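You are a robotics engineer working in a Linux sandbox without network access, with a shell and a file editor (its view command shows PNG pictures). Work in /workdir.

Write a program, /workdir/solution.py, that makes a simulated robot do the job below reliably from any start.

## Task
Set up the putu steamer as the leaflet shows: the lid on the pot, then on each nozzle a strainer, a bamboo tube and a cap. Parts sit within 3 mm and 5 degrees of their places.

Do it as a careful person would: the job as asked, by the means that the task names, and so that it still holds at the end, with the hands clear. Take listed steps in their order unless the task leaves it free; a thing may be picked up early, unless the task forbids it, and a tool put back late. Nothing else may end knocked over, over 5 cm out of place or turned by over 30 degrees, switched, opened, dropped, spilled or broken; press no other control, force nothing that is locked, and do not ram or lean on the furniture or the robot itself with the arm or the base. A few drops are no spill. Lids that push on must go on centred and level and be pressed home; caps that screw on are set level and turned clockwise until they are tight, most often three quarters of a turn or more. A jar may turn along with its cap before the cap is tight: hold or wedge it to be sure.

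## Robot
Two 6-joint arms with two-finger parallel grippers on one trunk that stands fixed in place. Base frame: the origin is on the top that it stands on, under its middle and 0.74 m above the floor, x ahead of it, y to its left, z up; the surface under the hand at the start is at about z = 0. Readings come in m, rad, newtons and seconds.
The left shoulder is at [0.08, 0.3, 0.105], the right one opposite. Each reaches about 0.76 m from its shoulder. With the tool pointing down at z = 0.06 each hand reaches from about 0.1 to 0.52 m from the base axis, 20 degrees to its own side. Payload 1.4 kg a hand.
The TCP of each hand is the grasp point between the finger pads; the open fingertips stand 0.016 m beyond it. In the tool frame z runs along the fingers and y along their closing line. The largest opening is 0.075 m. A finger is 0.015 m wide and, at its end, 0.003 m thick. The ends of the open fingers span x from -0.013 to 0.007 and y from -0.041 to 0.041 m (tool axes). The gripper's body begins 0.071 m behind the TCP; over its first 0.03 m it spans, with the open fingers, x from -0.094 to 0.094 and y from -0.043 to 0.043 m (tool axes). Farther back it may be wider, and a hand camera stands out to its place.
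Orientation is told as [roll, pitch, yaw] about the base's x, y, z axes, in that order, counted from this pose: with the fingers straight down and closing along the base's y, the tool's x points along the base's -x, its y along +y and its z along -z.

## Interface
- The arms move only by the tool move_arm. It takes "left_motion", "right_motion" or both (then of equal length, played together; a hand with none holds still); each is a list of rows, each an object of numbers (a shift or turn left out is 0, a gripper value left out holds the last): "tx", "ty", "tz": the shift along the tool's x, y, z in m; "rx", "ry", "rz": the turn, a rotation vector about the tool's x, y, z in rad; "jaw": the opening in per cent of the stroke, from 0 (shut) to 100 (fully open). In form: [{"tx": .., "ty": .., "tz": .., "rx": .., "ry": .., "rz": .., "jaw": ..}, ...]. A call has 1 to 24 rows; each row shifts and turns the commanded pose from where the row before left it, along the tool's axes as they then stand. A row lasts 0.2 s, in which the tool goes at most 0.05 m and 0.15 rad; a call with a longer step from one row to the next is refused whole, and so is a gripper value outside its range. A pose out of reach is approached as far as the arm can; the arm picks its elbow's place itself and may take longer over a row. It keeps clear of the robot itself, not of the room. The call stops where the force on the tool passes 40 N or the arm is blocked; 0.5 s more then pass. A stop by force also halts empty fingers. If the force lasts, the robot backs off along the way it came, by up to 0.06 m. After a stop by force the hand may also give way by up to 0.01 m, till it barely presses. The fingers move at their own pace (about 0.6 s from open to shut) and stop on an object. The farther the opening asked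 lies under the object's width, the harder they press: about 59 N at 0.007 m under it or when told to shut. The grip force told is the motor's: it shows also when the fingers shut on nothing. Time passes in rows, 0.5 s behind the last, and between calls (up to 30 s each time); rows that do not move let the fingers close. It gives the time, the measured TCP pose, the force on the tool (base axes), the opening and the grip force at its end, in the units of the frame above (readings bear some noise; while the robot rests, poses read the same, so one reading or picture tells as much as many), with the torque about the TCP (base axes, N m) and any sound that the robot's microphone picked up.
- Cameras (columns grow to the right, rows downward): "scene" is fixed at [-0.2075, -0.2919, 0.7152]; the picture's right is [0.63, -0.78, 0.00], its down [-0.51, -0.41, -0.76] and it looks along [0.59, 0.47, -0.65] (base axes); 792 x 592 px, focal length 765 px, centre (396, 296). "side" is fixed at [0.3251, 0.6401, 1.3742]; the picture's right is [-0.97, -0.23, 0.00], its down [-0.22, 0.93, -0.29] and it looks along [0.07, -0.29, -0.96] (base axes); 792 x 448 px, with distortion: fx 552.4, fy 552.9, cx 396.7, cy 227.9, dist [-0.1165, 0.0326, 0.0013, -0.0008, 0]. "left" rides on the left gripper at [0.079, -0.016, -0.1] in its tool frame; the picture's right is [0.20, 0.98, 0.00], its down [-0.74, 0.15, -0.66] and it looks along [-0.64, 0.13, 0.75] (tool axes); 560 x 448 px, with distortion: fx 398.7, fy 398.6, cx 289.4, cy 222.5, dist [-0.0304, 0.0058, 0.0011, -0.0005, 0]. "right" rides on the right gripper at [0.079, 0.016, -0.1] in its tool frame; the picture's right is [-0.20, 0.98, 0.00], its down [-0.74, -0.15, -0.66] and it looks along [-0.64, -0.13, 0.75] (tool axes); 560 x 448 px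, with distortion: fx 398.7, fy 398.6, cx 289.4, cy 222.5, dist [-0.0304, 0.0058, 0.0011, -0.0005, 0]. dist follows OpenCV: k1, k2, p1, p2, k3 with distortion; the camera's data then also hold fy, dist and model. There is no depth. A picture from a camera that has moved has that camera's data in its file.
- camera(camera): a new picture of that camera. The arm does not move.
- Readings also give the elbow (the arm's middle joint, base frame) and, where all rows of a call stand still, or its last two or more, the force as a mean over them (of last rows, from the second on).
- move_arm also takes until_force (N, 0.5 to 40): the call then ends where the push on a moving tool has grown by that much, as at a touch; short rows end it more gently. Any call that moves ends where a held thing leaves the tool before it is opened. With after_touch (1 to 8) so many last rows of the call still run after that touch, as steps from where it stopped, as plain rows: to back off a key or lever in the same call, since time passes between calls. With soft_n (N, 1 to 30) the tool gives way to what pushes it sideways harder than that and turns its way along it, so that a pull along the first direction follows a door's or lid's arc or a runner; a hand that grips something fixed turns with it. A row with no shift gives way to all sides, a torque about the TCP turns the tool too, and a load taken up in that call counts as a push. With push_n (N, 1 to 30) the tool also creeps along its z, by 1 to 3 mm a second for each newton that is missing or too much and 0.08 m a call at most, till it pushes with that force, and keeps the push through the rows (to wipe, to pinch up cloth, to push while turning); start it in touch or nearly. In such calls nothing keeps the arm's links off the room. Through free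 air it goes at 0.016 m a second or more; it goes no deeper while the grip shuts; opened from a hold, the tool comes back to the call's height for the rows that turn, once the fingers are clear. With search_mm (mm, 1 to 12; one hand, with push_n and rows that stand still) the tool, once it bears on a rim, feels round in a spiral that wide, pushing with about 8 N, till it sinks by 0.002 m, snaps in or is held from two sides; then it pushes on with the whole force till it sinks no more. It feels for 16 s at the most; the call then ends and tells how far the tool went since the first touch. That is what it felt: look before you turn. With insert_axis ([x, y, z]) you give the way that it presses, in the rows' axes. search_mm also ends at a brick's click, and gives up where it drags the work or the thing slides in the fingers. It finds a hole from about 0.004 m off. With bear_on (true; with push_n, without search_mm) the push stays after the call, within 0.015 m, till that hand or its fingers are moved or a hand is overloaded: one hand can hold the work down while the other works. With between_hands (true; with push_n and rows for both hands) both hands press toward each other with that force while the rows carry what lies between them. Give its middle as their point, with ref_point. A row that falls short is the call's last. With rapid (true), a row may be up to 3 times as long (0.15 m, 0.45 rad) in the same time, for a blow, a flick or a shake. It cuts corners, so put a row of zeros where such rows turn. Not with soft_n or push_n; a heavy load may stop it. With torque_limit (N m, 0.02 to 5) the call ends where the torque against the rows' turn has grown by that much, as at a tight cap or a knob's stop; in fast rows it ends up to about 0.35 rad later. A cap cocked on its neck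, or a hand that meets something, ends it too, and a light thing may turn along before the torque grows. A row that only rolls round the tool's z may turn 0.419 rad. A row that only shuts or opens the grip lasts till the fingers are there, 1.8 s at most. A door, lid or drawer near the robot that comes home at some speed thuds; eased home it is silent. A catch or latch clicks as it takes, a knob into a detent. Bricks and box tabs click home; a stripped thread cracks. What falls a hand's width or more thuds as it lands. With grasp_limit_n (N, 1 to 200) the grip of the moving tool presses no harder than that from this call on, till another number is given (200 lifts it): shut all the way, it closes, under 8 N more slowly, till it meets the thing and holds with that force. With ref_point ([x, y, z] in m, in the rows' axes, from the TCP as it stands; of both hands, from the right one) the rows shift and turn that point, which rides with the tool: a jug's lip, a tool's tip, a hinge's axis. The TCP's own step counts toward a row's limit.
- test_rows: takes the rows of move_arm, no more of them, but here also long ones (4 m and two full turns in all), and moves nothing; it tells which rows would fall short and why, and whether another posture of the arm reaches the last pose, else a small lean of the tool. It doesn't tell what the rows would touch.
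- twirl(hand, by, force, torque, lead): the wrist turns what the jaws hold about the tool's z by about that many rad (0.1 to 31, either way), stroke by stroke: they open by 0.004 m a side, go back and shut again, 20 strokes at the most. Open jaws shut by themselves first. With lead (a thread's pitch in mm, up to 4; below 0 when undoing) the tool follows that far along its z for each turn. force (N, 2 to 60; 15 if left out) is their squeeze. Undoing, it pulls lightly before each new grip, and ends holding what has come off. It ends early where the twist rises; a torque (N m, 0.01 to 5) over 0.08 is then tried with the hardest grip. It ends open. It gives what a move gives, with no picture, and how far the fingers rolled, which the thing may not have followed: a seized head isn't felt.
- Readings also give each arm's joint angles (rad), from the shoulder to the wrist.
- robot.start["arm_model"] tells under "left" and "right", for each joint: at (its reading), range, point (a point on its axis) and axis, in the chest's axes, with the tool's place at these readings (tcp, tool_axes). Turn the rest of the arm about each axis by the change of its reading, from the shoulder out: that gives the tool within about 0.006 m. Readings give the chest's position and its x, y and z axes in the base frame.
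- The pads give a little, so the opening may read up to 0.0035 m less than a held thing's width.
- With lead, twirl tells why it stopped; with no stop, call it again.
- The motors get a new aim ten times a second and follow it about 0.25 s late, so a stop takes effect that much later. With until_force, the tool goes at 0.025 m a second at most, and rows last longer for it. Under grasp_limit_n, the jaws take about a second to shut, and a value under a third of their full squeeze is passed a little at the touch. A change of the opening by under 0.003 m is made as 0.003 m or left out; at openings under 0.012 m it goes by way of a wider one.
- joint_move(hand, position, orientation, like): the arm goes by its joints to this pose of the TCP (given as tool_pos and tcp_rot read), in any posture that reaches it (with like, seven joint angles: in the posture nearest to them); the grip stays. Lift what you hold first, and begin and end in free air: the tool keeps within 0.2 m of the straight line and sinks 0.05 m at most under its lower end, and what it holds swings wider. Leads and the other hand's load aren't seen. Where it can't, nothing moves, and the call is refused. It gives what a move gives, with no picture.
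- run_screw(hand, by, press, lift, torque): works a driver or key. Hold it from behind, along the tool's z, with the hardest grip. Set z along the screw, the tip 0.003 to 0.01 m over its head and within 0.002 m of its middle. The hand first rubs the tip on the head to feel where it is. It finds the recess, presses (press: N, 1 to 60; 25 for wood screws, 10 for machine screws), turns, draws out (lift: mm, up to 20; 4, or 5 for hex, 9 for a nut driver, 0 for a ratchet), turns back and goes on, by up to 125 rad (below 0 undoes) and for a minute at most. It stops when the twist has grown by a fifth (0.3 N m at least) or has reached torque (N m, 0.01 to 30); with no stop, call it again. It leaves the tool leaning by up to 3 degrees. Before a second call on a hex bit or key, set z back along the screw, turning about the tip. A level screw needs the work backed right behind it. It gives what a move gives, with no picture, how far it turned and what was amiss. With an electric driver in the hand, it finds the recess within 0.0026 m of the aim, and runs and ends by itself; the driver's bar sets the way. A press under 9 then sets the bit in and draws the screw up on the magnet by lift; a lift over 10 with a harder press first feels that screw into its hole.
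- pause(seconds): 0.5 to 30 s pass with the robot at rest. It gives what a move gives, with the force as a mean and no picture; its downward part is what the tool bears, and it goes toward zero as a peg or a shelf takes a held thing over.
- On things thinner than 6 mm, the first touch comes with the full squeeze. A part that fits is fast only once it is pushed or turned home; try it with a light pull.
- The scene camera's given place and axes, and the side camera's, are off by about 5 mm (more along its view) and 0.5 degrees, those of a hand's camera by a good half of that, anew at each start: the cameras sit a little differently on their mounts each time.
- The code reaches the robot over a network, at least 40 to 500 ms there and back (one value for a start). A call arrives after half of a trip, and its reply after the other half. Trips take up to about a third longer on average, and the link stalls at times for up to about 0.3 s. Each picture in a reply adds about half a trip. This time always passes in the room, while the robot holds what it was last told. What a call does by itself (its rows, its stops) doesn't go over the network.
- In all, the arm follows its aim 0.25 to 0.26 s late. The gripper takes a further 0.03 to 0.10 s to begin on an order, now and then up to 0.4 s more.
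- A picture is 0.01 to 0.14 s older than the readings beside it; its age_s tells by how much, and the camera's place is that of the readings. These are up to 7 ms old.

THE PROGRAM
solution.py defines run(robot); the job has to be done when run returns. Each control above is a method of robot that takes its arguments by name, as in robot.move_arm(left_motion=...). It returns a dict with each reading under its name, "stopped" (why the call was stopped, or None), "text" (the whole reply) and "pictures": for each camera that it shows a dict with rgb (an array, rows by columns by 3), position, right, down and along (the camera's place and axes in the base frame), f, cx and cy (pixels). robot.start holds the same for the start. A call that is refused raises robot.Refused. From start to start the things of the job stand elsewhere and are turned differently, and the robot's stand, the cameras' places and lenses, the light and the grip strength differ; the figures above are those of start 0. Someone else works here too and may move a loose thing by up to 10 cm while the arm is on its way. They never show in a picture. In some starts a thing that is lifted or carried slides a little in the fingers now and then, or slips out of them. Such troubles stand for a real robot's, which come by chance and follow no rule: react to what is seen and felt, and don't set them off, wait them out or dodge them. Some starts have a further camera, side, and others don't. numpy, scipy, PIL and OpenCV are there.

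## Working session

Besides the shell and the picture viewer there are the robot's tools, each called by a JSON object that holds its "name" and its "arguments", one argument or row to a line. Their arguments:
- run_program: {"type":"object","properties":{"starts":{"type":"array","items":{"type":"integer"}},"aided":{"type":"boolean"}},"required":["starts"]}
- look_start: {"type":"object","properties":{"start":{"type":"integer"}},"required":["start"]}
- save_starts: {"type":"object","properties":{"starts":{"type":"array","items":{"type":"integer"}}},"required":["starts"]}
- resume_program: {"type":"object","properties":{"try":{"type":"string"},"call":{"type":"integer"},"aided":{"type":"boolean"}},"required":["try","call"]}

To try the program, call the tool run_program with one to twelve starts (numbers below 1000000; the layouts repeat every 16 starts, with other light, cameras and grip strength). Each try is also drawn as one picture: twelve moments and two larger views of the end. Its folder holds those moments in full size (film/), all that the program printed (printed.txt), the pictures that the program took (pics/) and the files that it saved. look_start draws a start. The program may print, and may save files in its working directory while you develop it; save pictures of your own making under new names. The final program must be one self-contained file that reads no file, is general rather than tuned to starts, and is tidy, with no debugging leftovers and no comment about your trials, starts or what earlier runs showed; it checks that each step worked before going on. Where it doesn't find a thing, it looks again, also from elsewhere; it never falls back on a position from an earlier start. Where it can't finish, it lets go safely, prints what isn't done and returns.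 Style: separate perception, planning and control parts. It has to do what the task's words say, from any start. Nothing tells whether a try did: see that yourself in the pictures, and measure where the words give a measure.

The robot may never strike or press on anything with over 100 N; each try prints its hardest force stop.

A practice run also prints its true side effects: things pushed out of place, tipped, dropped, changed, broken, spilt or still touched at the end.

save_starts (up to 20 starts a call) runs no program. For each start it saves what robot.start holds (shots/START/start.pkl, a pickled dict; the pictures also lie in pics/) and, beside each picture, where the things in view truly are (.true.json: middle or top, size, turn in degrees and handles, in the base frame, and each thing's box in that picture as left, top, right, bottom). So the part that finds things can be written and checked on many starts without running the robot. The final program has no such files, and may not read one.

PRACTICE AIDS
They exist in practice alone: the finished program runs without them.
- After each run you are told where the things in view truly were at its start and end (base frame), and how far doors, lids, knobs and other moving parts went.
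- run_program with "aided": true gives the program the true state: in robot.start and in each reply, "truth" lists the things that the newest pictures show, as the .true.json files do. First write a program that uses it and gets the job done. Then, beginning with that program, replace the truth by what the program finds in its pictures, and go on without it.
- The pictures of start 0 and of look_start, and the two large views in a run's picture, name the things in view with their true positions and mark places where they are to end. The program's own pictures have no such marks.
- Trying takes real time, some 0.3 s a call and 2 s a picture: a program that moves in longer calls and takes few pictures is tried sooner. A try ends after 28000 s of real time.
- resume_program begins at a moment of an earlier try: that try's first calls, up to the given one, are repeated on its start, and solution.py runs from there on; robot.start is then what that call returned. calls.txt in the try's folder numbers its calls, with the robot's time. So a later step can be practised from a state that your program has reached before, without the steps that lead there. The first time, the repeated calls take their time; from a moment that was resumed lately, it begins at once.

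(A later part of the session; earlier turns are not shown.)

```bash
cd /workdir/dev; cat src/d_track.py src/f_world.py
```

```text
# ======================================================================================================
# Perception: pictures, and fitting a model to one
# ======================================================================================================

def reported_pose(data):
    return pose(data["position"], Rotation.from_matrix(np.c_[data["right"], data["down"], data["along"]]).as_matrix())


class Picture:
    """One camera picture, with the camera's lens and its pose as reported."""

    def __init__(self, data):
        self.rgb = np.asarray(data["rgb"], np.float32)
        self.height, self.width = self.rgb.shape[:2]
        self.reported = reported_pose(data)
        self.focal = np.array([data["f"], data.get("fy") or data["f"]], float)
        self.centre = np.array([data["cx"], data["cy"]], float)
        self.distortion = np.zeros(5) if data.get("dist") is None else np.asarray(data["dist"], float)
        self.smooth = cv2.GaussianBlur(self.rgb, (0, 0), 0.8)
        self.slopes = colour_slopes(self.smooth)
        self.grain = max(float(np.percentile(np.sqrt(self.slopes[..., 2]), 35)), 0.4)
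        self.directions = cv2.GaussianBlur(edge_directions(self.slopes, 5 * self.grain), (0, 0), 1.0)

    def project(self, points):
        """Pixels of points in the camera's frame; points that are far out of view get negative ones."""
        depth = np.maximum(points[..., 2], 1e-3)
        x, y = points[..., 0] / depth, points[..., 1] / depth
        k1, k2, p1, p2, k3 = self.distortion
        r2 = np.minimum(x * x + y * y, 2.0)
        gain = 1 + r2 * (k1 + r2 * (k2 + r2 * k3))
        bent = np.stack([x * gain + 2 * p1 * x * y + p2 * (r2 + 2 * x * x),
                         y * gain + 2 * p2 * x * y + p1 * (r2 + 2 * y * y)], axis=-1)
        return np.where(r2[..., None] < 2.0, bent * self.focal + self.centre, -1000.0)

    def contains(self, pixels, border=2):
        return ((pixels >= border) & (pixels < [self.width - 1 - border, self.height - 1 - border])).all(axis=-1)

    def flow(self, frame, points):
        """How the pixels of a part's points change with a step of the part: points by 2 by 6."""
        seen = carry(frame, points)
        pixels = self.project(seen)
        lens = np.stack([self.project(seen + 1e-5 * axis) - pixels for axis in np.eye(3)], axis=-1) / 1e-5
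        motion = np.concatenate([-skew(points), np.broadcast_to(np.eye(3), (len(points), 3, 3))], axis=2)
        return pixels, lens @ frame[:3, :3] @ motion


def sample(image, pixels):
    """An image's values at a two-dimensional array of pixels."""
    pixels = np.asarray(pixels, np.float32)
    return cv2.remap(image, pixels[..., 0], pixels[..., 1], cv2.INTER_LINEAR, borderMode=cv2.BORDER_CONSTANT)


def colour_slopes(image):
    """Per pixel, the squared colour gradient: its two double-angle parts and its size."""
    gx, gy = (cv2.Sobel(image, cv2.CV_32F, *order, scale=1 / 8) for order in ((1, 0), (0, 1)))
    xx, yy, xy = (gx * gx).sum(axis=2), (gy * gy).sum(axis=2), (gx * gy).sum(axis=2)
    return np.dstack([xx - yy, 2 * xy, xx + yy])


def edge_directions(slopes, level):
    """Double-angle vectors across the edges, of length 1 where an edge is well above the level."""
    return slopes[..., :2] / (slopes[..., 2:] + np.float32(level ** 2))


def doubled(normals):
    return np.stack([normals[..., 0] ** 2 - normals[..., 1] ** 2, 2 * normals[..., 0] * normals[..., 1]], axis=-1)


class Fit:
    """A model's pose in a camera's frame, what the picture tells of it, and how well it bears it out."""

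    def __init__(self, frame, information=np.zeros((6, 6)), support=0.0, count=0, spots=0):
        self.frame, self.information = frame, information
        self.support, self.count, self.spots = support, count, spots

    @property
    def merit(self):
        return self.support * self.count / (self.count + 30) + 0.02 * self.spots


class Tracker:
    """Fits a model's outline to the edges in one picture. `hidden` tells which points in the camera's
    frame other things cover."""

    def __init__(self, picture, model, hidden):
        self.picture, self.model, self.hidden = picture, model, hidden

    def outline(self, frame, spacing):
        """The pixels of the outline's points in view, their normals, and their flow with a step of the model."""
        distance = np.linalg.norm(carry(frame, self.model.middle))
        points, tangents = self.model.outline(inverse(frame)[:3, 3], spacing * distance / self.picture.focal[0])
        pixels, flow = self.picture.flow(frame, points)
        along = unit(np.einsum("nij,nj->ni", flow[:, :, 3:], tangents))
        seen = self.picture.contains(pixels) & ~self.hidden(carry(frame, points))
        return pixels[seen], np.c_[along[:, 1], -along[:, 0]][seen], flow[seen]

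    def guesses(self, expected, doubt):
        """Poses that span the ways in which the outline may be deformed, and how far it may have slid."""
        _, normals, flow = self.outline(expected, 6)
        if len(normals) < 8:
            return [], 0
        root = np.linalg.cholesky(doubt)
        motion = np.einsum("ni,nij->nj", normals, flow) @ root
        slide = np.linalg.lstsq(normals, motion, rcond=0.05)[0]
        _, sizes, modes = np.linalg.svd((motion - normals @ slide) / np.sqrt(len(normals)), full_matrices=False)
        for pitch in (1.5, 2, 3, 4, 6, 9, 15, 30):
            counts = np.rint(2.2 * sizes / pitch).astype(int)
            if np.prod(2 * counts + 1) <= 100:
                break
        grid = np.array(list(itertools.product(*[np.arange(-n, n + 1) * 2.2 / max(n, 1) for n in counts])))
        grid = grid[np.linalg.norm(grid, axis=1) < 3.2]
        return expected @ nudge(grid @ modes @ root.T), np.clip(3 * np.linalg.norm(slide, 2), 3, 60)

    def search(self, guesses, reach, keep=2):
        """The best few of the guesses, each slid across the picture by up to `reach` pixels."""
        reach = int(reach)
        field = np.pad(self.picture.directions, ((reach, reach), (reach, reach), (0, 0)))
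        size = 2 * reach + 1
        found = []
        for frame in guesses:
            pixels, normals, _ = self.outline(frame, 6)
            if len(pixels) < 8:
                continue
            total = np.zeros((size, size), np.float32)
            for (u, v), direction in zip(np.rint(pixels).astype(int), doubled(normals).astype(np.float32)):
                total += field[v:v + size, u:u + size] @ direction
            row, column = np.unravel_index(total.argmax(), total.shape)
            middle = carry(frame, self.model.middle)
            slid = middle + np.r_[(np.array([column, row]) - reach) / self.picture.focal * middle[2], 0]
            found.append((total.max() / (len(pixels) + 15), pose(rotation=aligning(middle, slid)) @ frame))
        return [frame for _, frame in sorted(found, key=lambda entry: -entry[0])[:keep]]

    def edges(self, pixels, normals, width):
        """Along each normal, the offsets and strengths (0 to 1) of the edges that run with the outline."""
        offsets = np.arange(-width, width + 0.1, 0.5)
        slopes = sample(self.picture.slopes, pixels[:, None] + offsets[:, None] * normals[:, None])
        size = np.sqrt(np.maximum(np.einsum("nsk,nk->ns", slopes[..., :2], doubled(normals)), 0))
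        before, here, after = size[:, :-2], size[:, 1:-1], size[:, 2:]
        peak = (here >= before) & (here > after)
        places = offsets[1:-1] + 0.25 * (before - after) / np.minimum(before - 2 * here + after, -1e-6)
        return np.where(peak, places, 0), peak * here ** 3 / (here ** 3 + (3.5 * self.picture.grain) ** 3)

    def refine(self, frame, expected, doubt, spots=None, rounds=((6, 2.0), (4, 1.2), (3, 0.7))):
        """Pulls the outline onto the edges; `doubt` is the covariance of a step from the expected pose."""
        prior = np.linalg.inv(doubt)
        for width, blur in rounds:
            pixels, normals, flow = self.outline(frame, 3)
            if len(pixels) < 12:
                return Fit(frame)
            motion = np.einsum("ni,nij->nj", normals, flow)
            places, strengths = self.edges(pixels, normals, width)
            held_matrix, held_pull = prior, -prior @ step_between(expected, frame)
            if spots is not None:
                centres, flow = self.picture.flow(frame, spots[0])
                flow, miss = flow.reshape(-1, 6) / 0.3, (spots[1] - centres).ravel() / 0.3
                blind = across(flow[:, 2])
                held_matrix, held_pull = held_matrix + flow.T @ blind @ flow, held_pull + flow.T @ blind @ miss
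            step = np.zeros(6)
            for spread in blur * np.array([1.4, 1.2, 1, 0.9, 0.8, 0.7]):
                likely = strengths * np.exp(-0.5 * ((places - (motion @ step)[:, None]) / spread) ** 2)
                share = likely / (likely.sum(axis=1, keepdims=True) + 0.15)
                weight = (strengths * share).sum(axis=1) / (spread + 0.3) ** 2
                target = (share * places).sum(axis=1) / (share.sum(axis=1) + 1e-9)
                matrix = motion.T @ (weight[:, None] * motion) + held_matrix
                step = np.linalg.solve(matrix, motion.T @ (weight * target) + held_pull)
            frame = frame @ nudge(step)
        close = np.abs(places - (motion @ step)[:, None]) < 0.9
        support = float((strengths * close).max(axis=1).mean())
        return Fit(frame, matrix - prior, support, len(pixels), 0 if spots is None else len(spots[0]))

    def match_spots(self, frame):
        """The model slid onto its pattern of dark holes: the pose and the pairs of points and pixels, or None."""
        picture, spots = self.picture, self.model.spots
        middle = carry(frame, spots[0])
        radius = self.model.radius * picture.focal[0] / middle[2]
        centre = picture.project(middle)
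        if radius < 20 or not picture.contains(centre) or inverse(frame)[2, 3] < spots[0, 2]:
            return None
        blobs = dark_blobs(picture.rgb[..., 0], centre, 1.3 * radius, 0.035 * radius)
        if len(blobs) < 9:
            return None
        best = (0, None)
        shifts = blobs[np.linalg.norm(blobs - centre, axis=1) < 0.3 * radius] - centre
        for yaw, shift in itertools.product(np.arange(0, 60, 4) * DEG, shifts):
            turned = frame @ standing([0, 0, 0], yaw)
            gaps = cdist(picture.project(carry(turned, spots)) + shift, blobs)
            score = np.exp(-0.5 * (gaps.min(axis=1) / (0.045 * radius)) ** 2).sum()
            if score > best[0]:
                best = (score, turned, gaps.argmin(axis=1), gaps.min(axis=1) < 0.09 * radius)
        if best[0] < 7:
            return None
        _, turned, partner, good = best
        damping = np.diag(1 / np.square([0.1, 0.1, 1, 0.02, 0.02, 0.02]))
        for limit in (0.06 * radius, 0.035 * radius, 0.7):
            pixels, flow = picture.flow(turned, spots[good])
            flow = flow.reshape(-1, 6)
            miss = (blobs[partner[good]] - pixels).ravel()
            turned = turned @ nudge(np.linalg.solve(flow.T @ flow + 0.1 * damping, flow.T @ miss))
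            gaps = cdist(picture.project(carry(turned, spots)), blobs)
            partner, good = gaps.argmin(axis=1), gaps.min(axis=1) < limit
            if good.sum() < 10:
                return None
        back = standing([0, 0, 0], step_between(frame, turned)[2])
        return turned @ inverse(back), (carry(back, spots[good]), blobs[partner[good]])

    def fit(self, expected, doubt):
        """The best fit near an expected pose; `doubt` is the covariance of a step from that pose."""
        best = Fit(expected)
        loose = 9 * doubt + np.diag(np.square([2 * DEG] * 3 + [2 * MM] * 3))
        for frame in self.search(*self.guesses(expected, doubt)):
            fit = self.refine(frame, expected, loose)
            matched = self.match_spots(fit.frame) if len(self.model.spots) else None
            if matched:
                fit = self.refine(matched[0], expected, loose, matched[1], rounds=((3, 1.0), (3, 0.7)))
            if fit.merit > best.merit:
                best = fit
        return best


def across(direction):
    """The matrix that takes a direction's share out of vectors."""
    return np.eye(len(direction)) - np.outer(unit(direction), unit(direction))


def dark_blobs(channel, centre, reach, size):
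    """The middles of small dark blobs around a pixel."""
    left, top = np.maximum(np.rint(centre - reach).astype(int), 0)
    patch = np.log(channel[top:int(centre[1] + reach) + 1, left:int(centre[0] + reach) + 1] + 10)
    smooth = cv2.GaussianBlur(patch, (0, 0), max(0.7 * size, 0.7))
    kernel = cv2.getStructuringElement(cv2.MORPH_ELLIPSE, (2 * int(2.5 * size) + 3,) * 2)
    depth = cv2.morphologyEx(smooth, cv2.MORPH_BLACKHAT, kernel)
    peaks = (depth >= cv2.dilate(depth, np.ones((5, 5), np.uint8))) & (depth > 0.07)
    half = int(1.8 * size + 1.5)
    across, down = np.meshgrid(*[np.arange(-half, half + 1)] * 2)
    blobs = []
    for row, column in np.argwhere(peaks[half:-half, half:-half]) + half:
        window = depth[row - half:row + half + 1, column - half:column + half + 1] - 0.45 * depth[row, column]
        labels = cv2.connectedComponents((window > 0).astype(np.uint8), connectivity=4)[1]
        weight = window * (labels == labels[half, half])
        blobs.append([left + column + (weight * across).sum() / weight.sum(),
                      top + row + (weight * down).sum() / weight.sum()])
    return np.array(blobs).reshape(-1, 2)


# ======================================================================================================
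# Perception: what is known of the arms, the cameras and the things
# ======================================================================================================

def spreads(tilt, yaw, flat, height):
    """The spread of a step [turn, shift], from degrees and mm."""
    return np.array([tilt * DEG, tilt * DEG, yaw * DEG, flat * MM, flat * MM, height * MM])


class Belief:
    """A Kalman filter over small corrections, which are handed out in blocks."""

    def __init__(self):
        self.mean, self.covariance = np.zeros(0), np.zeros((0, 0))

    def add(self, spread):
        block = slice(len(self.mean), len(self.mean) + len(spread))
        self.mean, self.covariance = np.pad(self.mean, (0, len(spread))), np.pad(self.covariance, (0, len(spread)))
        self.fade(block, 0, spread)
        return block

    def fade(self, block, keep, spread):
        """Keeps a share of a block's values and adds new doubt to them."""
        keep = np.broadcast_to(keep, len(spread))
        self.mean[block] *= keep
        self.covariance[block] *= keep[:, None]
        self.covariance[:, block] *= keep
        self.covariance[block, block] += np.diag(np.square(spread))

    def linear(self, function, state):
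        values = function(state + 1e-6 * np.eye(len(state) + 1, len(state), -1))
        return values[0], (values[1:] - values[0]).T / 1e-6

    def predict(self, frame_of):
        """A pose that depends on the state, and the covariance of a step from it."""
        frame = frame_of(self.mean)
        slope = self.linear(lambda states: step_between(frame, frame_of(states)), self.mean)[1]
        return frame, slope @ self.covariance @ slope.T + 1e-12 * np.eye(6)

    def observe(self, miss_of, information, gate=np.inf):
        """Takes in that a function of the state is zero, unless that is too unlikely. Tells whether it did."""
        sizes, directions = np.linalg.eigh(information)
        root = np.sqrt(np.maximum(sizes, 0))[:, None] * directions.T
        state = self.mean
        for _ in range(2):
            miss, slope = (root @ value for value in self.linear(miss_of, state))
            miss = miss + slope @ (self.mean - state)
            weight = np.linalg.inv(slope @ self.covariance @ slope.T + np.eye(len(miss)))
            gain = self.covariance @ slope.T @ weight
            state = self.mean - gain @ miss
        self.surprise = miss @ weight @ miss
        if self.surprise > gate:
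            return False
        self.mean = state
        self.covariance = self.covariance - gain @ slope @ self.covariance
        self.covariance = (self.covariance + self.covariance.T) / 2
        return True


class Arm:
    """One arm's readings, and how its true posture differs from them: by offsets of the joints, their
    sag under load, their play, the footing of the arm and the seat of its camera."""

    PLAY = DEG * np.array([0.15, 0.07, 0.07, 0.1, 0.12, 0.15])
    SAG = DEG * np.array([0, 0.15, 0.2, 0.4, 0.4, 0.4])

    def __init__(self, side, belief, start):
        self.side, self.belief, self.model = side, belief, ArmModel(side)
        self.offsets = belief.add(np.full(6, 2 * DEG))
        self.sag = belief.add(self.SAG + 1e-6)
        self.play = belief.add(self.PLAY)
        self.footing = belief.add(spreads(0.4, 0.4, 2.5, 2))
        self.seat = belief.add(spreads(0.35, 0.35, 3.2, 3.2))
        self.fingers_seen = False
        self.load = 0.0
        self.opening = start[side + "_finger_gap"]
        self.joints = self.model.solve(read_pose(start, side))
        self.mount = inverse(read_pose(start, side)) @ reported_pose(start["pictures"][side])

    def note(self, reading):
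        """Takes in a new reading of the tool's pose."""
        joints = self.model.solve(reading)
        if np.isnan(joints).any():
            return
        moved = np.abs(joints - self.joints)
        keep = np.exp(-moved / 0.02 - moved.sum() / 0.3)
        self.belief.fade(self.play, keep, self.PLAY * np.sqrt(1 - keep ** 2))
        self.belief.fade(self.offsets, 1, 0.03 * DEG * np.sqrt(moved))
        self.joints = joints

    def errors(self, joints, state):
        sag = (self.SAG + state[..., self.sag]) * self.model.torques(joints, self.load)
        return state[..., self.offsets] + state[..., self.play] + sag

    def root(self, state):
        foot = self.model.origin * [1, 1, 0]
        return pose(foot) @ nudge(state[..., self.footing]) @ pose(-foot)

    def tool(self, joints=None, state=None):
        """The tool's true pose at these readings of the joints, or at the last ones."""
        joints = self.joints if joints is None else joints
        state = self.belief.mean if state is None else state
        return self.root(state) @ self.model.tool(joints + self.errors(joints, state))

    def frame(self, state=None):
        return self.tool(state=state)

    def lens(self, state=None):
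        """The camera's pose in the tool's frame."""
        return self.mount @ nudge((self.belief.mean if state is None else state)[..., self.seat])

    def solve(self, tool):
        """The readings of the joints at which the tool truly has one or many poses."""
        state = self.belief.mean
        joints = true = self.model.solve(inverse(self.root(state)) @ tool)
        for _ in range(2):
            joints = true - self.errors(joints, state)
        return joints

    def outline(self, joints, opening):
        state = self.belief.mean
        centres, radii = self.model.outline(joints + self.errors(joints, state), opening)
        return carry(self.root(state), centres), radii

    def beads(self):
        return Beads(np.column_stack(self.outline(self.joints, self.opening)))


def read_pose(reply, side):
    return pose(reply[side + "_tool_pos"], Rotation.from_euler("xyz", reply[side + "_tcp_rot"]).as_matrix() @ TOOL_DOWN)


class Thing:
    """One part: its pose in the room, or in the frame of the arm or the thing that carries it."""

    def __init__(self, part, belief, frame, spread, block=None):
        self.part, self.belief = part, belief
        self.block = block or belief.add(spread)
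        self.confirmed = False
        self.misses = 0
        self.seat = None
        self.put(frame, spread)

    def put(self, frame, spread, carrier=None):
        """Starts afresh from a pose in the room; the spread counts about the part's middle, in level axes."""
        level = pose(carry(frame, self.part.middle))
        self.anchor = inverse(carrier.frame()) @ level if carrier else level
        self.attitude, self.carrier = inverse(level) @ frame, carrier
        self.belief.fade(self.block, 0, spread)

    def local(self, state=None):
        return self.anchor @ nudge((self.belief.mean if state is None else state)[..., self.block]) @ self.attitude

    def frame(self, state=None):
        return self.carrier.frame(state) @ self.local(state) if self.carrier else self.local(state)

    @property
    def position(self):
        """The place under the part's middle on which it rests."""
        frame = self.frame()
        return carry(frame, self.part.middle) - [0, 0, self.part.depth(frame)]

    @property
    def fallen(self):
        return self.part.waist is not None and lean_of(self.frame()) > 35 * DEG

    @property
    def handle(self):
        return self.part.waist if self.fallen else self.part.handle

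    @contextlib.contextmanager
    def imagined(self, frame):
        """Lets a loose thing have another pose for a while."""
        anchor = self.anchor
        self.anchor = frame @ inverse(self.local()) @ anchor
        try:
            yield
        finally:
            self.anchor = anchor

    def loosen(self, tilt, yaw, flat, height):
        """Allows for a move by about so many degrees and mm."""
        spins = self.part.round and not self.fallen
        self.belief.fade(self.block, 1, spreads(tilt, 0 if spins else yaw, flat, height))

    def level(self, height):
        """Takes in that the thing stands upright at a height on what carries it."""
        def miss(states):
            local = self.local(states)
            return local[..., 2, [0, 1, 3]] - [0, 0, height]

        self.belief.observe(miss, np.diag(1 / np.square([0.15 * DEG, 0.15 * DEG, 0.3 * MM])))


class World:
    """The arms, the fixed cameras, the parts that have been found and the leaflet."""

    def __init__(self, start):
        self.belief = Belief()
        self.arms = {side: Arm(side, self.belief, start) for side in ("left", "right")}
        self.fixed = {name: (reported_pose(data), self.belief.add(spreads(0.7, 0.7, 7, 14)))
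                      for name, data in start["pictures"].items() if name not in self.arms}
        self.scratch = self.belief.add(np.zeros(6))
        self.things = []
        self.footprints = [arm.model.origin for arm in self.arms.values()]
        self.leaflet = None

    def camera(self, name, state=None):
        state = self.belief.mean if state is None else state
        if name in self.arms:
            return self.arms[name].tool(state=state) @ self.arms[name].lens(state)
        reported, block = self.fixed[name]
        return reported @ nudge(state[..., block])

    def bears(self, thing):
        """Whether anything sits on or over a thing."""
        return any(other.seat and thing in other.seat.near for other in self.things)

    def held(self, arm):
        return next((thing for thing in self.things if thing.carrier is arm), None)

    def of(self, part):
        return [thing for thing in self.things if thing.part is part]

    def loose(self, part):
        return [thing for thing in self.of(part) if not thing.carrier]

    def forget(self, thing):
        """Drops a thing, and all that it carries."""
        self.things = [other for other in self.things if other is not thing]
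        for other in [other for other in self.things if other.carrier is thing]:
            self.forget(other)

    def bodies(self, without=()):
        """The things and the leaflet, as pairs of a shape and its pose."""
        pairs = [(thing.part, thing.frame()) for thing in self.things if thing not in without]
        return pairs + ([] if self.leaflet is None or LEAFLET in without else [(LEAFLET, self.leaflet)])
```

```bash
cd /workdir/dev; cat src/g_view.py src/g_wsight.py
```

```text
# ======================================================================================================
# Perception: finding and following the things in a picture
# ======================================================================================================

COLOURS = {  # log(red / green) and log(blue / green), counted from those of the table top
    "table": ((0.02, 0), (-0.15, -0.05)),
    "grey": ((0.31, 0.03), (0.37, -0.12), (0.47, -0.02)),
    "bamboo": ((0.36, -0.55), (0.37, -0.75), (0.4, -1.0), (0.3, -1.3)),
    "brass": ((0.54, -0.68), (0.58, -0.95), (0.6, -1.25)),
    "wood": ((0.66, -0.22), (0.75, -0.36), (0.87, -0.62))}
LIKENESS = {"bamboo": {"brass": 0.5}, "brass": {"bamboo": 0.5}}
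GROUND = np.stack(np.meshgrid(np.arange(-0.1, 0.95, 4 * MM), np.arange(-0.6, 0.85, 4 * MM), [0.0]), -1).reshape(-1, 3)
GROUND = GROUND[np.hypot(GROUND[:, 0] - 0.06, np.abs(GROUND[:, 1]) - 0.3) < 0.85]
SEARCH_GRID = GROUND[(np.rint(GROUND[:, :2] / (4 * MM)) % 8 == 0).all(axis=1) & (GROUND[:, 0] > 0.05)] + [0, 0, 0.01]
WORK_AREA = SEARCH_GRID[np.linalg.norm(SEARCH_GRID - [0.35, 0.2, 0], axis=1) < 0.33]

Perch = collections.namedtuple("Perch", "level tilt height")  # a height to rest at; the spreads in degrees and mm
ON_TABLE, ON_LID, ASKEW = Perch(0.0, 0.1, 0.3), Perch(0.082, 7, 5), (Perch(0.01, 9, 15), Perch(0.06, 7, 10))


class Palette:
    """Sorts one camera's pixels by colour, taking the table top as the measure of its colour cast."""

    def __init__(self):
        self.samples = np.tile([-0.34, -0.07], (5, 1))

    def sort(self, picture, bare):
        """The index of each pixel's colour; `bare` are pixels that should show the table top."""
        levels = np.log(picture.smooth + 4)
        hues = levels[..., ::2] - levels[..., 1:2]
        shown = hues[bare[:, 1].astype(int), bare[:, 0].astype(int)]
        self.samples = np.vstack([self.samples, shown[shown[:, 0] < -0.16]])[-2000:]
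        some = self.samples[::len(self.samples) // 300 + 1]
        crowded = some[(cdist(some, self.samples) < 0.06).sum(axis=1).argmax()]
        table = np.median(self.samples[np.linalg.norm(self.samples - crowded, axis=1) < 0.08], axis=0)
        hues = hues - table.astype(np.float32)
        gaps = [np.minimum.reduce([(hues[..., 0] - a) ** 2 + (hues[..., 1] - b) ** 2 for a, b in shades])
                for shades in COLOURS.values()]
        return np.argmin(gaps, axis=0)


def patch_points(part, frames):
    """Points that a camera sees inside and just outside the coloured patch of a part at these poses in its frame."""
    angles = DEG * np.array([0, 35, 65, 82, 90, 98, 115, 145, 180, -145, -115, -98, -90, -82, -65, -35])
    low, high = part.patch
    eye = inverse(frames)[..., :3, 3]
    rise = np.clip(-2 * np.cos(angles), -0.5, 0.5) * np.sign(eye[..., 2:] - (low + high) / 2)
    around = angles + bearing(eye)[..., None]

    def ring(radius, span):
        return carry(frames, np.stack([radius * np.cos(around), radius * np.sin(around),
                                       (low + high) / 2 + span * rise], axis=-1))

    inside = [ring(0.8 * part.radius, 0.95 * (high - low)), ring(0.4 * part.radius, 0.5 * (high - low))]
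    sideways = 1 - np.abs(unit(eye)[..., 2:])
    return np.concatenate(inside, axis=-2), ring(1.05 * part.radius + 5 * MM, high - low + 16 * MM * sideways ** 2)


class View:
    """One picture set in the world, which it updates."""

    def __init__(self, world, name, picture, palette):
        self.world, self.name, self.picture = world, name, picture
        self.arm = world.arms.get(name)
        self.fits = {}
        self.robot = [(Beads(STAND_BEADS), np.eye(4), 8 * MM)]
        for arm in world.arms.values():
            if arm is not self.arm:
                self.robot.append((arm.beads(), np.eye(4), 12 * MM))
        ground = carry(inverse(self.camera()), WORK_AREA)
        pixels = picture.project(ground)
        self.classes = palette.sort(picture, pixels[picture.contains(pixels) & ~self.hider()(ground)])

    def camera(self, state=None):
        return self.world.camera(self.name, state)

    def covers(self, without):
        """All that may be in the way of the camera: shapes, their poses and their margins."""
        covers = self.robot + [(shape, frame, 1.5 * MM if isinstance(shape, Part) else 10 * MM)
                               for shape, frame in self.world.bodies(without)]
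        if self.arm:
            shapes = self.arm.model.fingers(self.arm.opening) + [PALM]
            covers += [(shape, self.arm.tool(), 1 * MM) for shape in shapes]
        return covers

    def hider(self, without=(), around=None, reach=0.0):
        """A test for which points in the camera's frame are covered; it is quicker near a given place."""
        camera = self.camera()
        covers = [(shape, inverse(frame) @ camera, margin) for shape, frame, margin in self.covers(without)]
        if around is not None:
            covers = [(shape, lens, margin) for shape, lens, margin in covers
                      if shape.hides(carry(lens, around[None]), lens[:3, 3], margin + reach)[0]]

        def hidden(points):
            near = points.reshape(-1, 3) - 4 * MM * unit(points.reshape(-1, 3))
            found = np.zeros(len(near), bool)
            for shape, lens, margin in covers:
                found |= shape.hides(carry(lens, near), lens[:3, 3], margin)
            return found.reshape(points.shape[:-1])
        return hidden

    def shows(self, colour, points):
        """How like a colour the pixels of some points in the camera's frame are, from 0 to 1."""
        alike = {colour: 1.0, **LIKENESS.get(colour, {})}
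        pixels = np.rint(self.picture.project(points)).astype(int)
        rows, columns = pixels[..., 1].clip(0, self.picture.height - 1), pixels[..., 0].clip(0, self.picture.width - 1)
        return np.array([alike.get(name, 0.0) for name in COLOURS])[self.classes[rows, columns]]

    def share(self, colour, points, hidden=None):
        """For each group of points, the share that is in view and the share of these that shows a colour."""
        seen = self.picture.contains(self.picture.project(points))
        if hidden:
            seen = seen & ~hidden(points)
        return seen.mean(axis=-1), (seen * self.shows(colour, points)).sum(axis=-1) / (seen.sum(axis=-1) + 0.1)

    def brightness(self, points):
        return sample(self.picture.smooth[..., 1], self.picture.project(points).reshape(-1, points.shape[-2], 2))

    # --- following known things ---

    def expect(self, thing):
        """A thing's pose in the camera's frame, its covariance, and how far off it may be at the most."""
        expected, doubt = self.world.belief.predict(lambda states: inverse(self.camera(states)) @ thing.frame(states))
        return expected, doubt, 3 * np.sqrt(np.linalg.eigvalsh(doubt[3:, 3:])[-1])

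    def match(self, part, expected, doubt, hidden):
        """A part's fit near a pose, if edges and colour bear it out."""
        fit = self.last = Tracker(self.picture, part, hidden).fit(expected, doubt)
        in_view, coloured = self.share(part.colour, patch_points(part, fit.frame)[0], hidden)
        good = fit.support > part.support and fit.count >= 20 and in_view > 0.25
        return fit if good and coloured > np.clip(1.6 - 2 * fit.support, 0.15, 0.55) else None

    def follow(self, thing):
        """Looks for a thing where it should be. Tells whether it is "seen", "gone", "missed" or "hidden"."""
        part = thing.part
        expected, doubt, scatter = self.expect(thing)
        middle = carry(expected, part.middle)
        twins = [np.linalg.norm(other.position - thing.position) for other in self.world.of(part) if other is not thing]
        if (middle[2] < 0.02 or not self.picture.contains(self.picture.project(middle), -150)
                or scatter > max(0.7 * min(twins, default=1.0), part.radius)):
            return "hidden"
        hidden = self.hider([thing], middle, np.hypot(part.radius, part.height / 2) + scatter)
        if self.share(part.colour, patch_points(part, expected)[0], hidden)[0] < 0.15:
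            return "hidden"
        fit = self.match(part, expected, doubt, hidden)
        if fit and (thing.confirmed or fit.support > part.support + 0.1) and self.take(thing, fit):
            return "seen"
        in_view, coloured = self.share(part.colour, patch_points(part, expected)[0], hidden)
        if in_view > 0.5 and coloured < 0.15 and scatter < 1.2 * part.radius:
            return "gone"
        return "missed" if in_view > 0.75 and middle[2] < 0.45 else "hidden"

    def take(self, thing, fit):
        """Lets a fit correct the thing's pose and the camera's, once a hand's camera has seen the thing."""
        def miss(states):
            return step_between(fit.frame, inverse(self.camera(states)) @ thing.frame(states))

        if self.arm or thing.confirmed:
            if not self.world.belief.observe(miss, fit.information / (1 + fit.count / 150), gate=40):
                return False
            if not thing.confirmed:
                self.world.footprints.append(thing.position)
            thing.confirmed = True
        self.fits[thing] = fit
        return True

    def measure_seat(self):
        """Finds out from the open fingers how the hand's camera really sits."""
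        def tool(states):
            return inverse(self.arm.lens(states))

        fingers = Wire(FINGER_EDGES * [1, self.arm.model.sign, 1])
        fit = Tracker(self.picture, fingers, lambda points: np.zeros(len(points), bool)).fit(
            *self.world.belief.predict(tool))
        if fit.support > 0.75:
            doubt = inverse(fit.information + 1e-6 * np.eye(6)) + np.diag(np.square(spreads(0.2, 0.2, 0.4, 0.4)))
            self.arm.fingers_seen = self.world.belief.observe(lambda states: step_between(fit.frame, tool(states)),
                                                              inverse(doubt), gate=40)

    # --- finding new things ---

    def candidates(self, part, level, lean, unseen):
        """Poses with a lean, at a height, in which the part covers a patch of its colour and outline in the
        picture; each with a score, the best first."""
        world, camera = self.world, self.camera()
        lens, hidden = inverse(camera), self.hider(unseen)
        yaws = [0.0] if abs(np.sin(lean)) < 0.1 else DEG * np.arange(0, 360, 20)
        attitudes = part.resting([0, 0, 0], turn_about(2, yaws) @ turn_about(1, lean))
        height = carry(attitudes[0], [0, 0, part.patch.mean()])[2]
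        feet = GROUND[::1 if part.radius < 0.05 else 3] + [0, 0, level]
        if level and part is not LID:
            feet = feet[np.linalg.norm(feet - world.of(POT)[0].position, axis=1) < np.hypot(LID.radius, level)]
        tops = carry(lens, feet + [0, 0, height])
        keep = camera[2, 3] - level - height > 0.3 * np.linalg.norm(tops, axis=1)
        keep &= self.picture.contains(self.picture.project(tops)) & (self.shows(part.colour, tops) > 0)
        feet = feet[keep][~hidden(tops[keep])]
        if world.leaflet is not None:
            feet = feet[LEAFLET.distance(carry(inverse(world.leaflet), feet + [0, 0, height])) > 0.5 * part.radius]
        feet = feet[::len(feet) * len(yaws) // 20000 + 1]
        frames = shifted(attitudes, feet[:, None]).reshape(-1, 4, 4)
        inside, outside = patch_points(part, lens @ frames)
        rough = self.share(part.colour, inside)[1] - 0.6 * self.share(part.colour, outside)[1]
        order = [index for index in np.argsort(-rough)[:600] if rough[index] > 0.42]
        frames, inside, outside = frames[order], inside[order], outside[order]
        in_view, coloured = self.share(part.colour, inside, hidden)
        around, spilt = self.share(part.colour, outside, hidden)
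        ground = self.share("table", outside, hidden)[1] + (level > 0) * self.share("grey", outside, hidden)[1]
        scores = (coloured - spilt + 0.1 * in_view) * (in_view > 0.6) * (around > 0.5) * (ground > 0.35)
        middles, found = carry(frames, part.middle), []
        for index in np.argsort(-scores):
            alike = [other for other in found if flat_distance(middles[index], middles[other]) < 1.6 * part.radius]
            if scores[index] > 0.62 and (not alike or len(alike) == 1 and frames[index, :3, 2] @ frames[alike[0], :3, 2] < 0.3):
                found.append(index)
        return [(scores[index], frames[index]) for index in found[:(part.count + 2) * min(len(yaws), 2)]]

    def knob_agrees(self, part, frame, hidden):
        """Tells the lid from the pot: the middle of the disc is in view, and dark on the lid alone."""
        if part not in (LID, POT):
            return True
        middle = carry(frame, np.vstack([circle(radius, 12) for radius in (0.008, 0.016, 0.024)]) + [0, 0, part.patch[1]])
        plate = self.brightness(carry(frame, circle(0.04, 24) + [0, 0, part.patch[1]]))
        dark = self.brightness(middle).min() / (np.median(plate) + 1)
        return self.share("grey", middle, hidden)[0] > 0.9 and (dark < 0.6) == (part is LID)

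    def sightings(self, part, perch, lean, unseen):
        """Where the picture shows a part with a lean on a perch: how well it fits, the pose and the fit."""
        for score, frame in self.candidates(part, perch.level, lean, unseen):
            slack = 3 + 5 * np.linalg.norm(frame[:3, 3] - self.camera()[:3, 3]) + 40 * part.radius
            yaw = 28 if not part.round else 0.01 + 12 * abs(np.sin(lean))
            spread = spreads(perch.tilt + abs(np.sin(2 * lean)), yaw, slack, perch.height)
            guess = Thing(part, self.world.belief, frame, spread, self.world.scratch)
            expected, doubt, scatter = self.expect(guess)
            if any(other not in unseen for other in self.rivals(guess, scatter)):
                continue
            hidden = self.hider(unseen, carry(expected, part.middle), np.hypot(part.radius, part.height / 2) + scatter)
            fit = self.match(part, expected, doubt, hidden)
            if fit and fit.support > part.support + 0.1 and self.knob_agrees(part, fit.frame, hidden):
                turned = yaw_of(self.camera() @ fit.frame @ inverse(frame))
                frame = part.resting(guess.position, turn_about(2, turned) @ frame[:3, :3])
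                spread[2:5] = spreads(0, min(yaw, 5), 50 if self.arm else 2 * slack, 0)[2:5]
                yield fit.merit + 0.5 * score - perch.level, frame, spread, scatter, fit

    def rivals(self, thing, scatter):
        """The known things of a kind that are so close to one as to be the same."""
        part = thing.part
        return [other for other in self.world.of(part) if np.linalg.norm(
            carry(other.frame(), part.middle) - carry(thing.frame(), part.middle)) < max(part.radius, part.height / 2) + scatter / 2]

    def discover(self, part, perches, leans):
        """Adds the things of a kind that the picture shows and that aren't known yet."""
        world = self.world
        unseen = [thing for thing in world.things if thing not in self.fits and not thing.carrier]
        found = [sighting for perch in perches for lean in leans for sighting in self.sightings(part, perch, lean, unseen)]
        for _, frame, spread, scatter, fit in sorted(found, key=lambda sighting: -sighting[0]):
            rivals = self.rivals(Thing(part, world.belief, frame, spread, world.scratch), scatter)
            middle = carry(fit.frame, part.middle)
            if any(other not in unseen for other in rivals) or any(
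                    other.part is part and part.hides(carry(inverse(seen.frame), 1.5 * middle[None]), inverse(seen.frame)[:3, 3])[0]
                    for other, seen in self.fits.items()):
                continue
            if not self.arm and any(other.confirmed and not other.misses for other in rivals):
                for other in rivals:
                    other.misses += 1
                continue
            thing = Thing(part, world.belief, frame, spread)
            if self.take(thing, fit):
                world.things = [other for other in world.things if other not in rivals] + [thing]

    # --- the leaflet ---

    def leaflet_scores(self, frames):
        """How well the leaflet's face at these poses covers print, with the table top before it."""
        corners = MM * LEAFLET_FACE
        shares = np.array(list(itertools.product(np.linspace(0.03, 0.97, 7), (0.04, 0.35, 0.65, 0.95))))
        face = corners[0] + shares @ [corners[1] - corners[0], corners[3] - corners[0]]
        front = np.linspace(corners[0], corners[1], 9) + [0, -0.02, 0]
        frames = inverse(self.camera()) @ frames
        face, front = carry(frames, face), carry(frames, front)
        in_view, bare = self.share("table", face)
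        edges = cv2.blur(np.minimum(np.linalg.norm(self.picture.directions, axis=2), 0.3), (9, 9)) / 0.3
        printed = sample(edges, self.picture.project(face)).sum(axis=1) / (in_view * face.shape[1] + 6)
        facing = carry(inverse(frames), np.zeros(3)) @ np.cross(corners[1] - corners[0], corners[3] - corners[0]) > 0
        return (printed - 2 * bare + 0.5 * self.share("table", front)[1]) * facing * (in_view > 0.3)

    def find_leaflet(self):
        """The leaflet's pose and how well the picture bears it out; it stands facing the work."""
        places = np.array(list(itertools.product(np.arange(0.2, 0.95, 0.025), np.arange(-0.7, 0.8, 0.025), [0])))
        inward = np.arctan2(0.15 - places[:, 1], 0.3 - places[:, 0]) + np.pi / 2
        frames = standing(places, inward + np.arange(-60, 61, 10)[:, None] * DEG).reshape(-1, 4, 4)
        frames = frames[np.argsort(-self.leaflet_scores(frames))[:40]]
        for size in (1.0, 0.5):
            steps = size * np.array(list(itertools.product((-0.02, 0, 0.02), (-0.012, 0, 0.012), (-0.08, 0, 0.08))))
            frames = (frames[:, None] @ standing(steps * [1, 1, 0], steps[:, 2])).reshape(-1, 4, 4)
            frames = frames[np.argsort(-self.leaflet_scores(frames))[:40]]
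        best, lens = Fit(np.eye(4)), inverse(self.camera())
        doubt = np.diag(np.square([0.7 * DEG, 0.7 * DEG, 2.5 * DEG, 25 * MM, 12 * MM, 6 * MM]))
        tracker = Tracker(self.picture, LEAFLET_EDGES, self.hider([LEAFLET]))
        for frame in frames[::13]:
            fit = tracker.fit(lens @ frame, doubt)
            best = fit if fit.merit > best.merit else best
        found = self.camera() @ best.frame
        return standing(found[:3, 3] * [1, 1, 0], yaw_of(found)), best.merit


def rank(thing):
    return PARTS.index(thing.part)


class Sight:
    """Takes pictures and keeps the world up to date with them."""

    def __init__(self, robot, world):
        self.robot, self.world = robot, world
        self.palettes = {name: Palette() for name in robot.start["pictures"]}
        self.leaflet_merit = 0.0
        self.upset = False
        self.promise = np.zeros(len(SEARCH_GRID))
        self.suspect([0.4, 0.1, 0], 0.3)

    def suspect(self, place, reach):
        """Marks the table around a place as worth searching."""
        self.promise += np.exp(-0.5 * (np.linalg.norm(SEARCH_GRID - place, axis=1) / reach) ** 2) / reach ** 2

    def look(self, name, reply=None):
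        """Takes in a camera's picture, a new one unless a reply is given. Returns a verdict on each thing."""
        world, arm = self.world, self.world.arms.get(name)
        reply = reply or self.robot.camera(camera=name)
        picture = Picture(reply["pictures"][name])
        if arm:
            arm.note(picture.reported @ inverse(arm.mount))
        view = View(world, name, picture, self.palettes[name])
        if arm and not arm.fingers_seen and arm.opening > FULL_OPENING - 1 * MM:
            view.measure_seat()
        if not arm and self.leaflet_merit < 0.7:
            frame, merit = view.find_leaflet()
            if merit > max(self.leaflet_merit, 0.5):
                world.leaflet, self.leaflet_merit = frame, merit
        hints = [thing for thing in world.things if self.upset and not thing.confirmed]
        verdicts = {thing: self.update(view, thing) for thing in sorted(world.things, key=rank) if thing not in hints}
        for part in PARTS:
            if not self.knows_all(part):
                view.discover(part, self.perches(part), [0.0, *part.falls] if self.upset else [0.0])
            verdicts.update({thing: self.update(view, thing) for thing in world.of(part) if thing in hints})
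            self.weed(part, view)
        ground = carry(inverse(view.camera()), SEARCH_GRID)
        self.promise *= 1 - (0.7 if arm else 0.2) * view.share("table", ground[:, None], view.hider())[0] * (
            np.linalg.norm(ground, axis=1) < (0.5 if arm else 2))
        return verdicts

    def look_round(self):
        """Looks through all fixed cameras."""
        for name in self.world.fixed:
            self.look(name)

    def perches(self, part):
        """Where a part may be; once something has fallen, that isn't on the table alone."""
        if self.upset and part is LID:
            return [ON_TABLE, *ASKEW]
        return [ON_TABLE, ON_LID] if self.upset and any(lid.seat for lid in self.world.of(LID)) else [ON_TABLE]

    def update(self, view, thing):
        """Follows a thing; where it doesn't fit, it may have been pushed a little or have slid in the fingers."""
        verdict = view.follow(thing)
        held = view.arm and thing.carrier is view.arm
        for scale in (1, 2.5) if held else (1,):
            if view.arm and (verdict == "missed" or held and verdict == "gone"):
                self.world.belief.fade(view.arm.offsets, 1, np.full(6, 0.1 * DEG))
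                raised_up = thing.carrier or thing.position[2] > 5 * MM
                thing.loosen(*scale * np.array((7, 20, 5, 5) if raised_up else (0, 20, 8, 0)))
                verdict = view.follow(thing)
        if verdict == "seen" and (view.arm or not thing.carrier):
            thing.misses = 0
        elif verdict in ("missed", "gone"):
            thing.misses += 1
            if not thing.carrier and (verdict == "gone" or thing.misses > 3):
                self.lose(thing)
        return verdict

    def lose(self, thing):
        self.suspect(thing.position * [1, 1, 0], 0.1)
        self.world.forget(thing)

    def lose_fallen(self, thing):
        """Takes in that a thing has fallen: it may lie any way up, and may have pushed others."""
        self.lose(thing)
        self.upset = True
        for other in self.world.things:
            if not other.carrier and other.part is not POT:
                other.loosen(0, 5, 4, 0)

    def knows_all(self, part):
        sure = [thing for thing in self.world.of(part) if thing.carrier or thing.confirmed and not thing.misses]
        return len(sure) >= part.count

    def weed(self, part, view):
        """Drops the sightings of a kind of part that are ruled out by surer ones."""
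        sure = [thing for thing in self.world.of(part) if thing.carrier or thing.confirmed and thing in view.fits]
        for thing in self.world.loose(part):
            if thing not in sure and (len(sure) >= part.count or not thing.confirmed and self.knows_all(part)):
                self.world.forget(thing)
```

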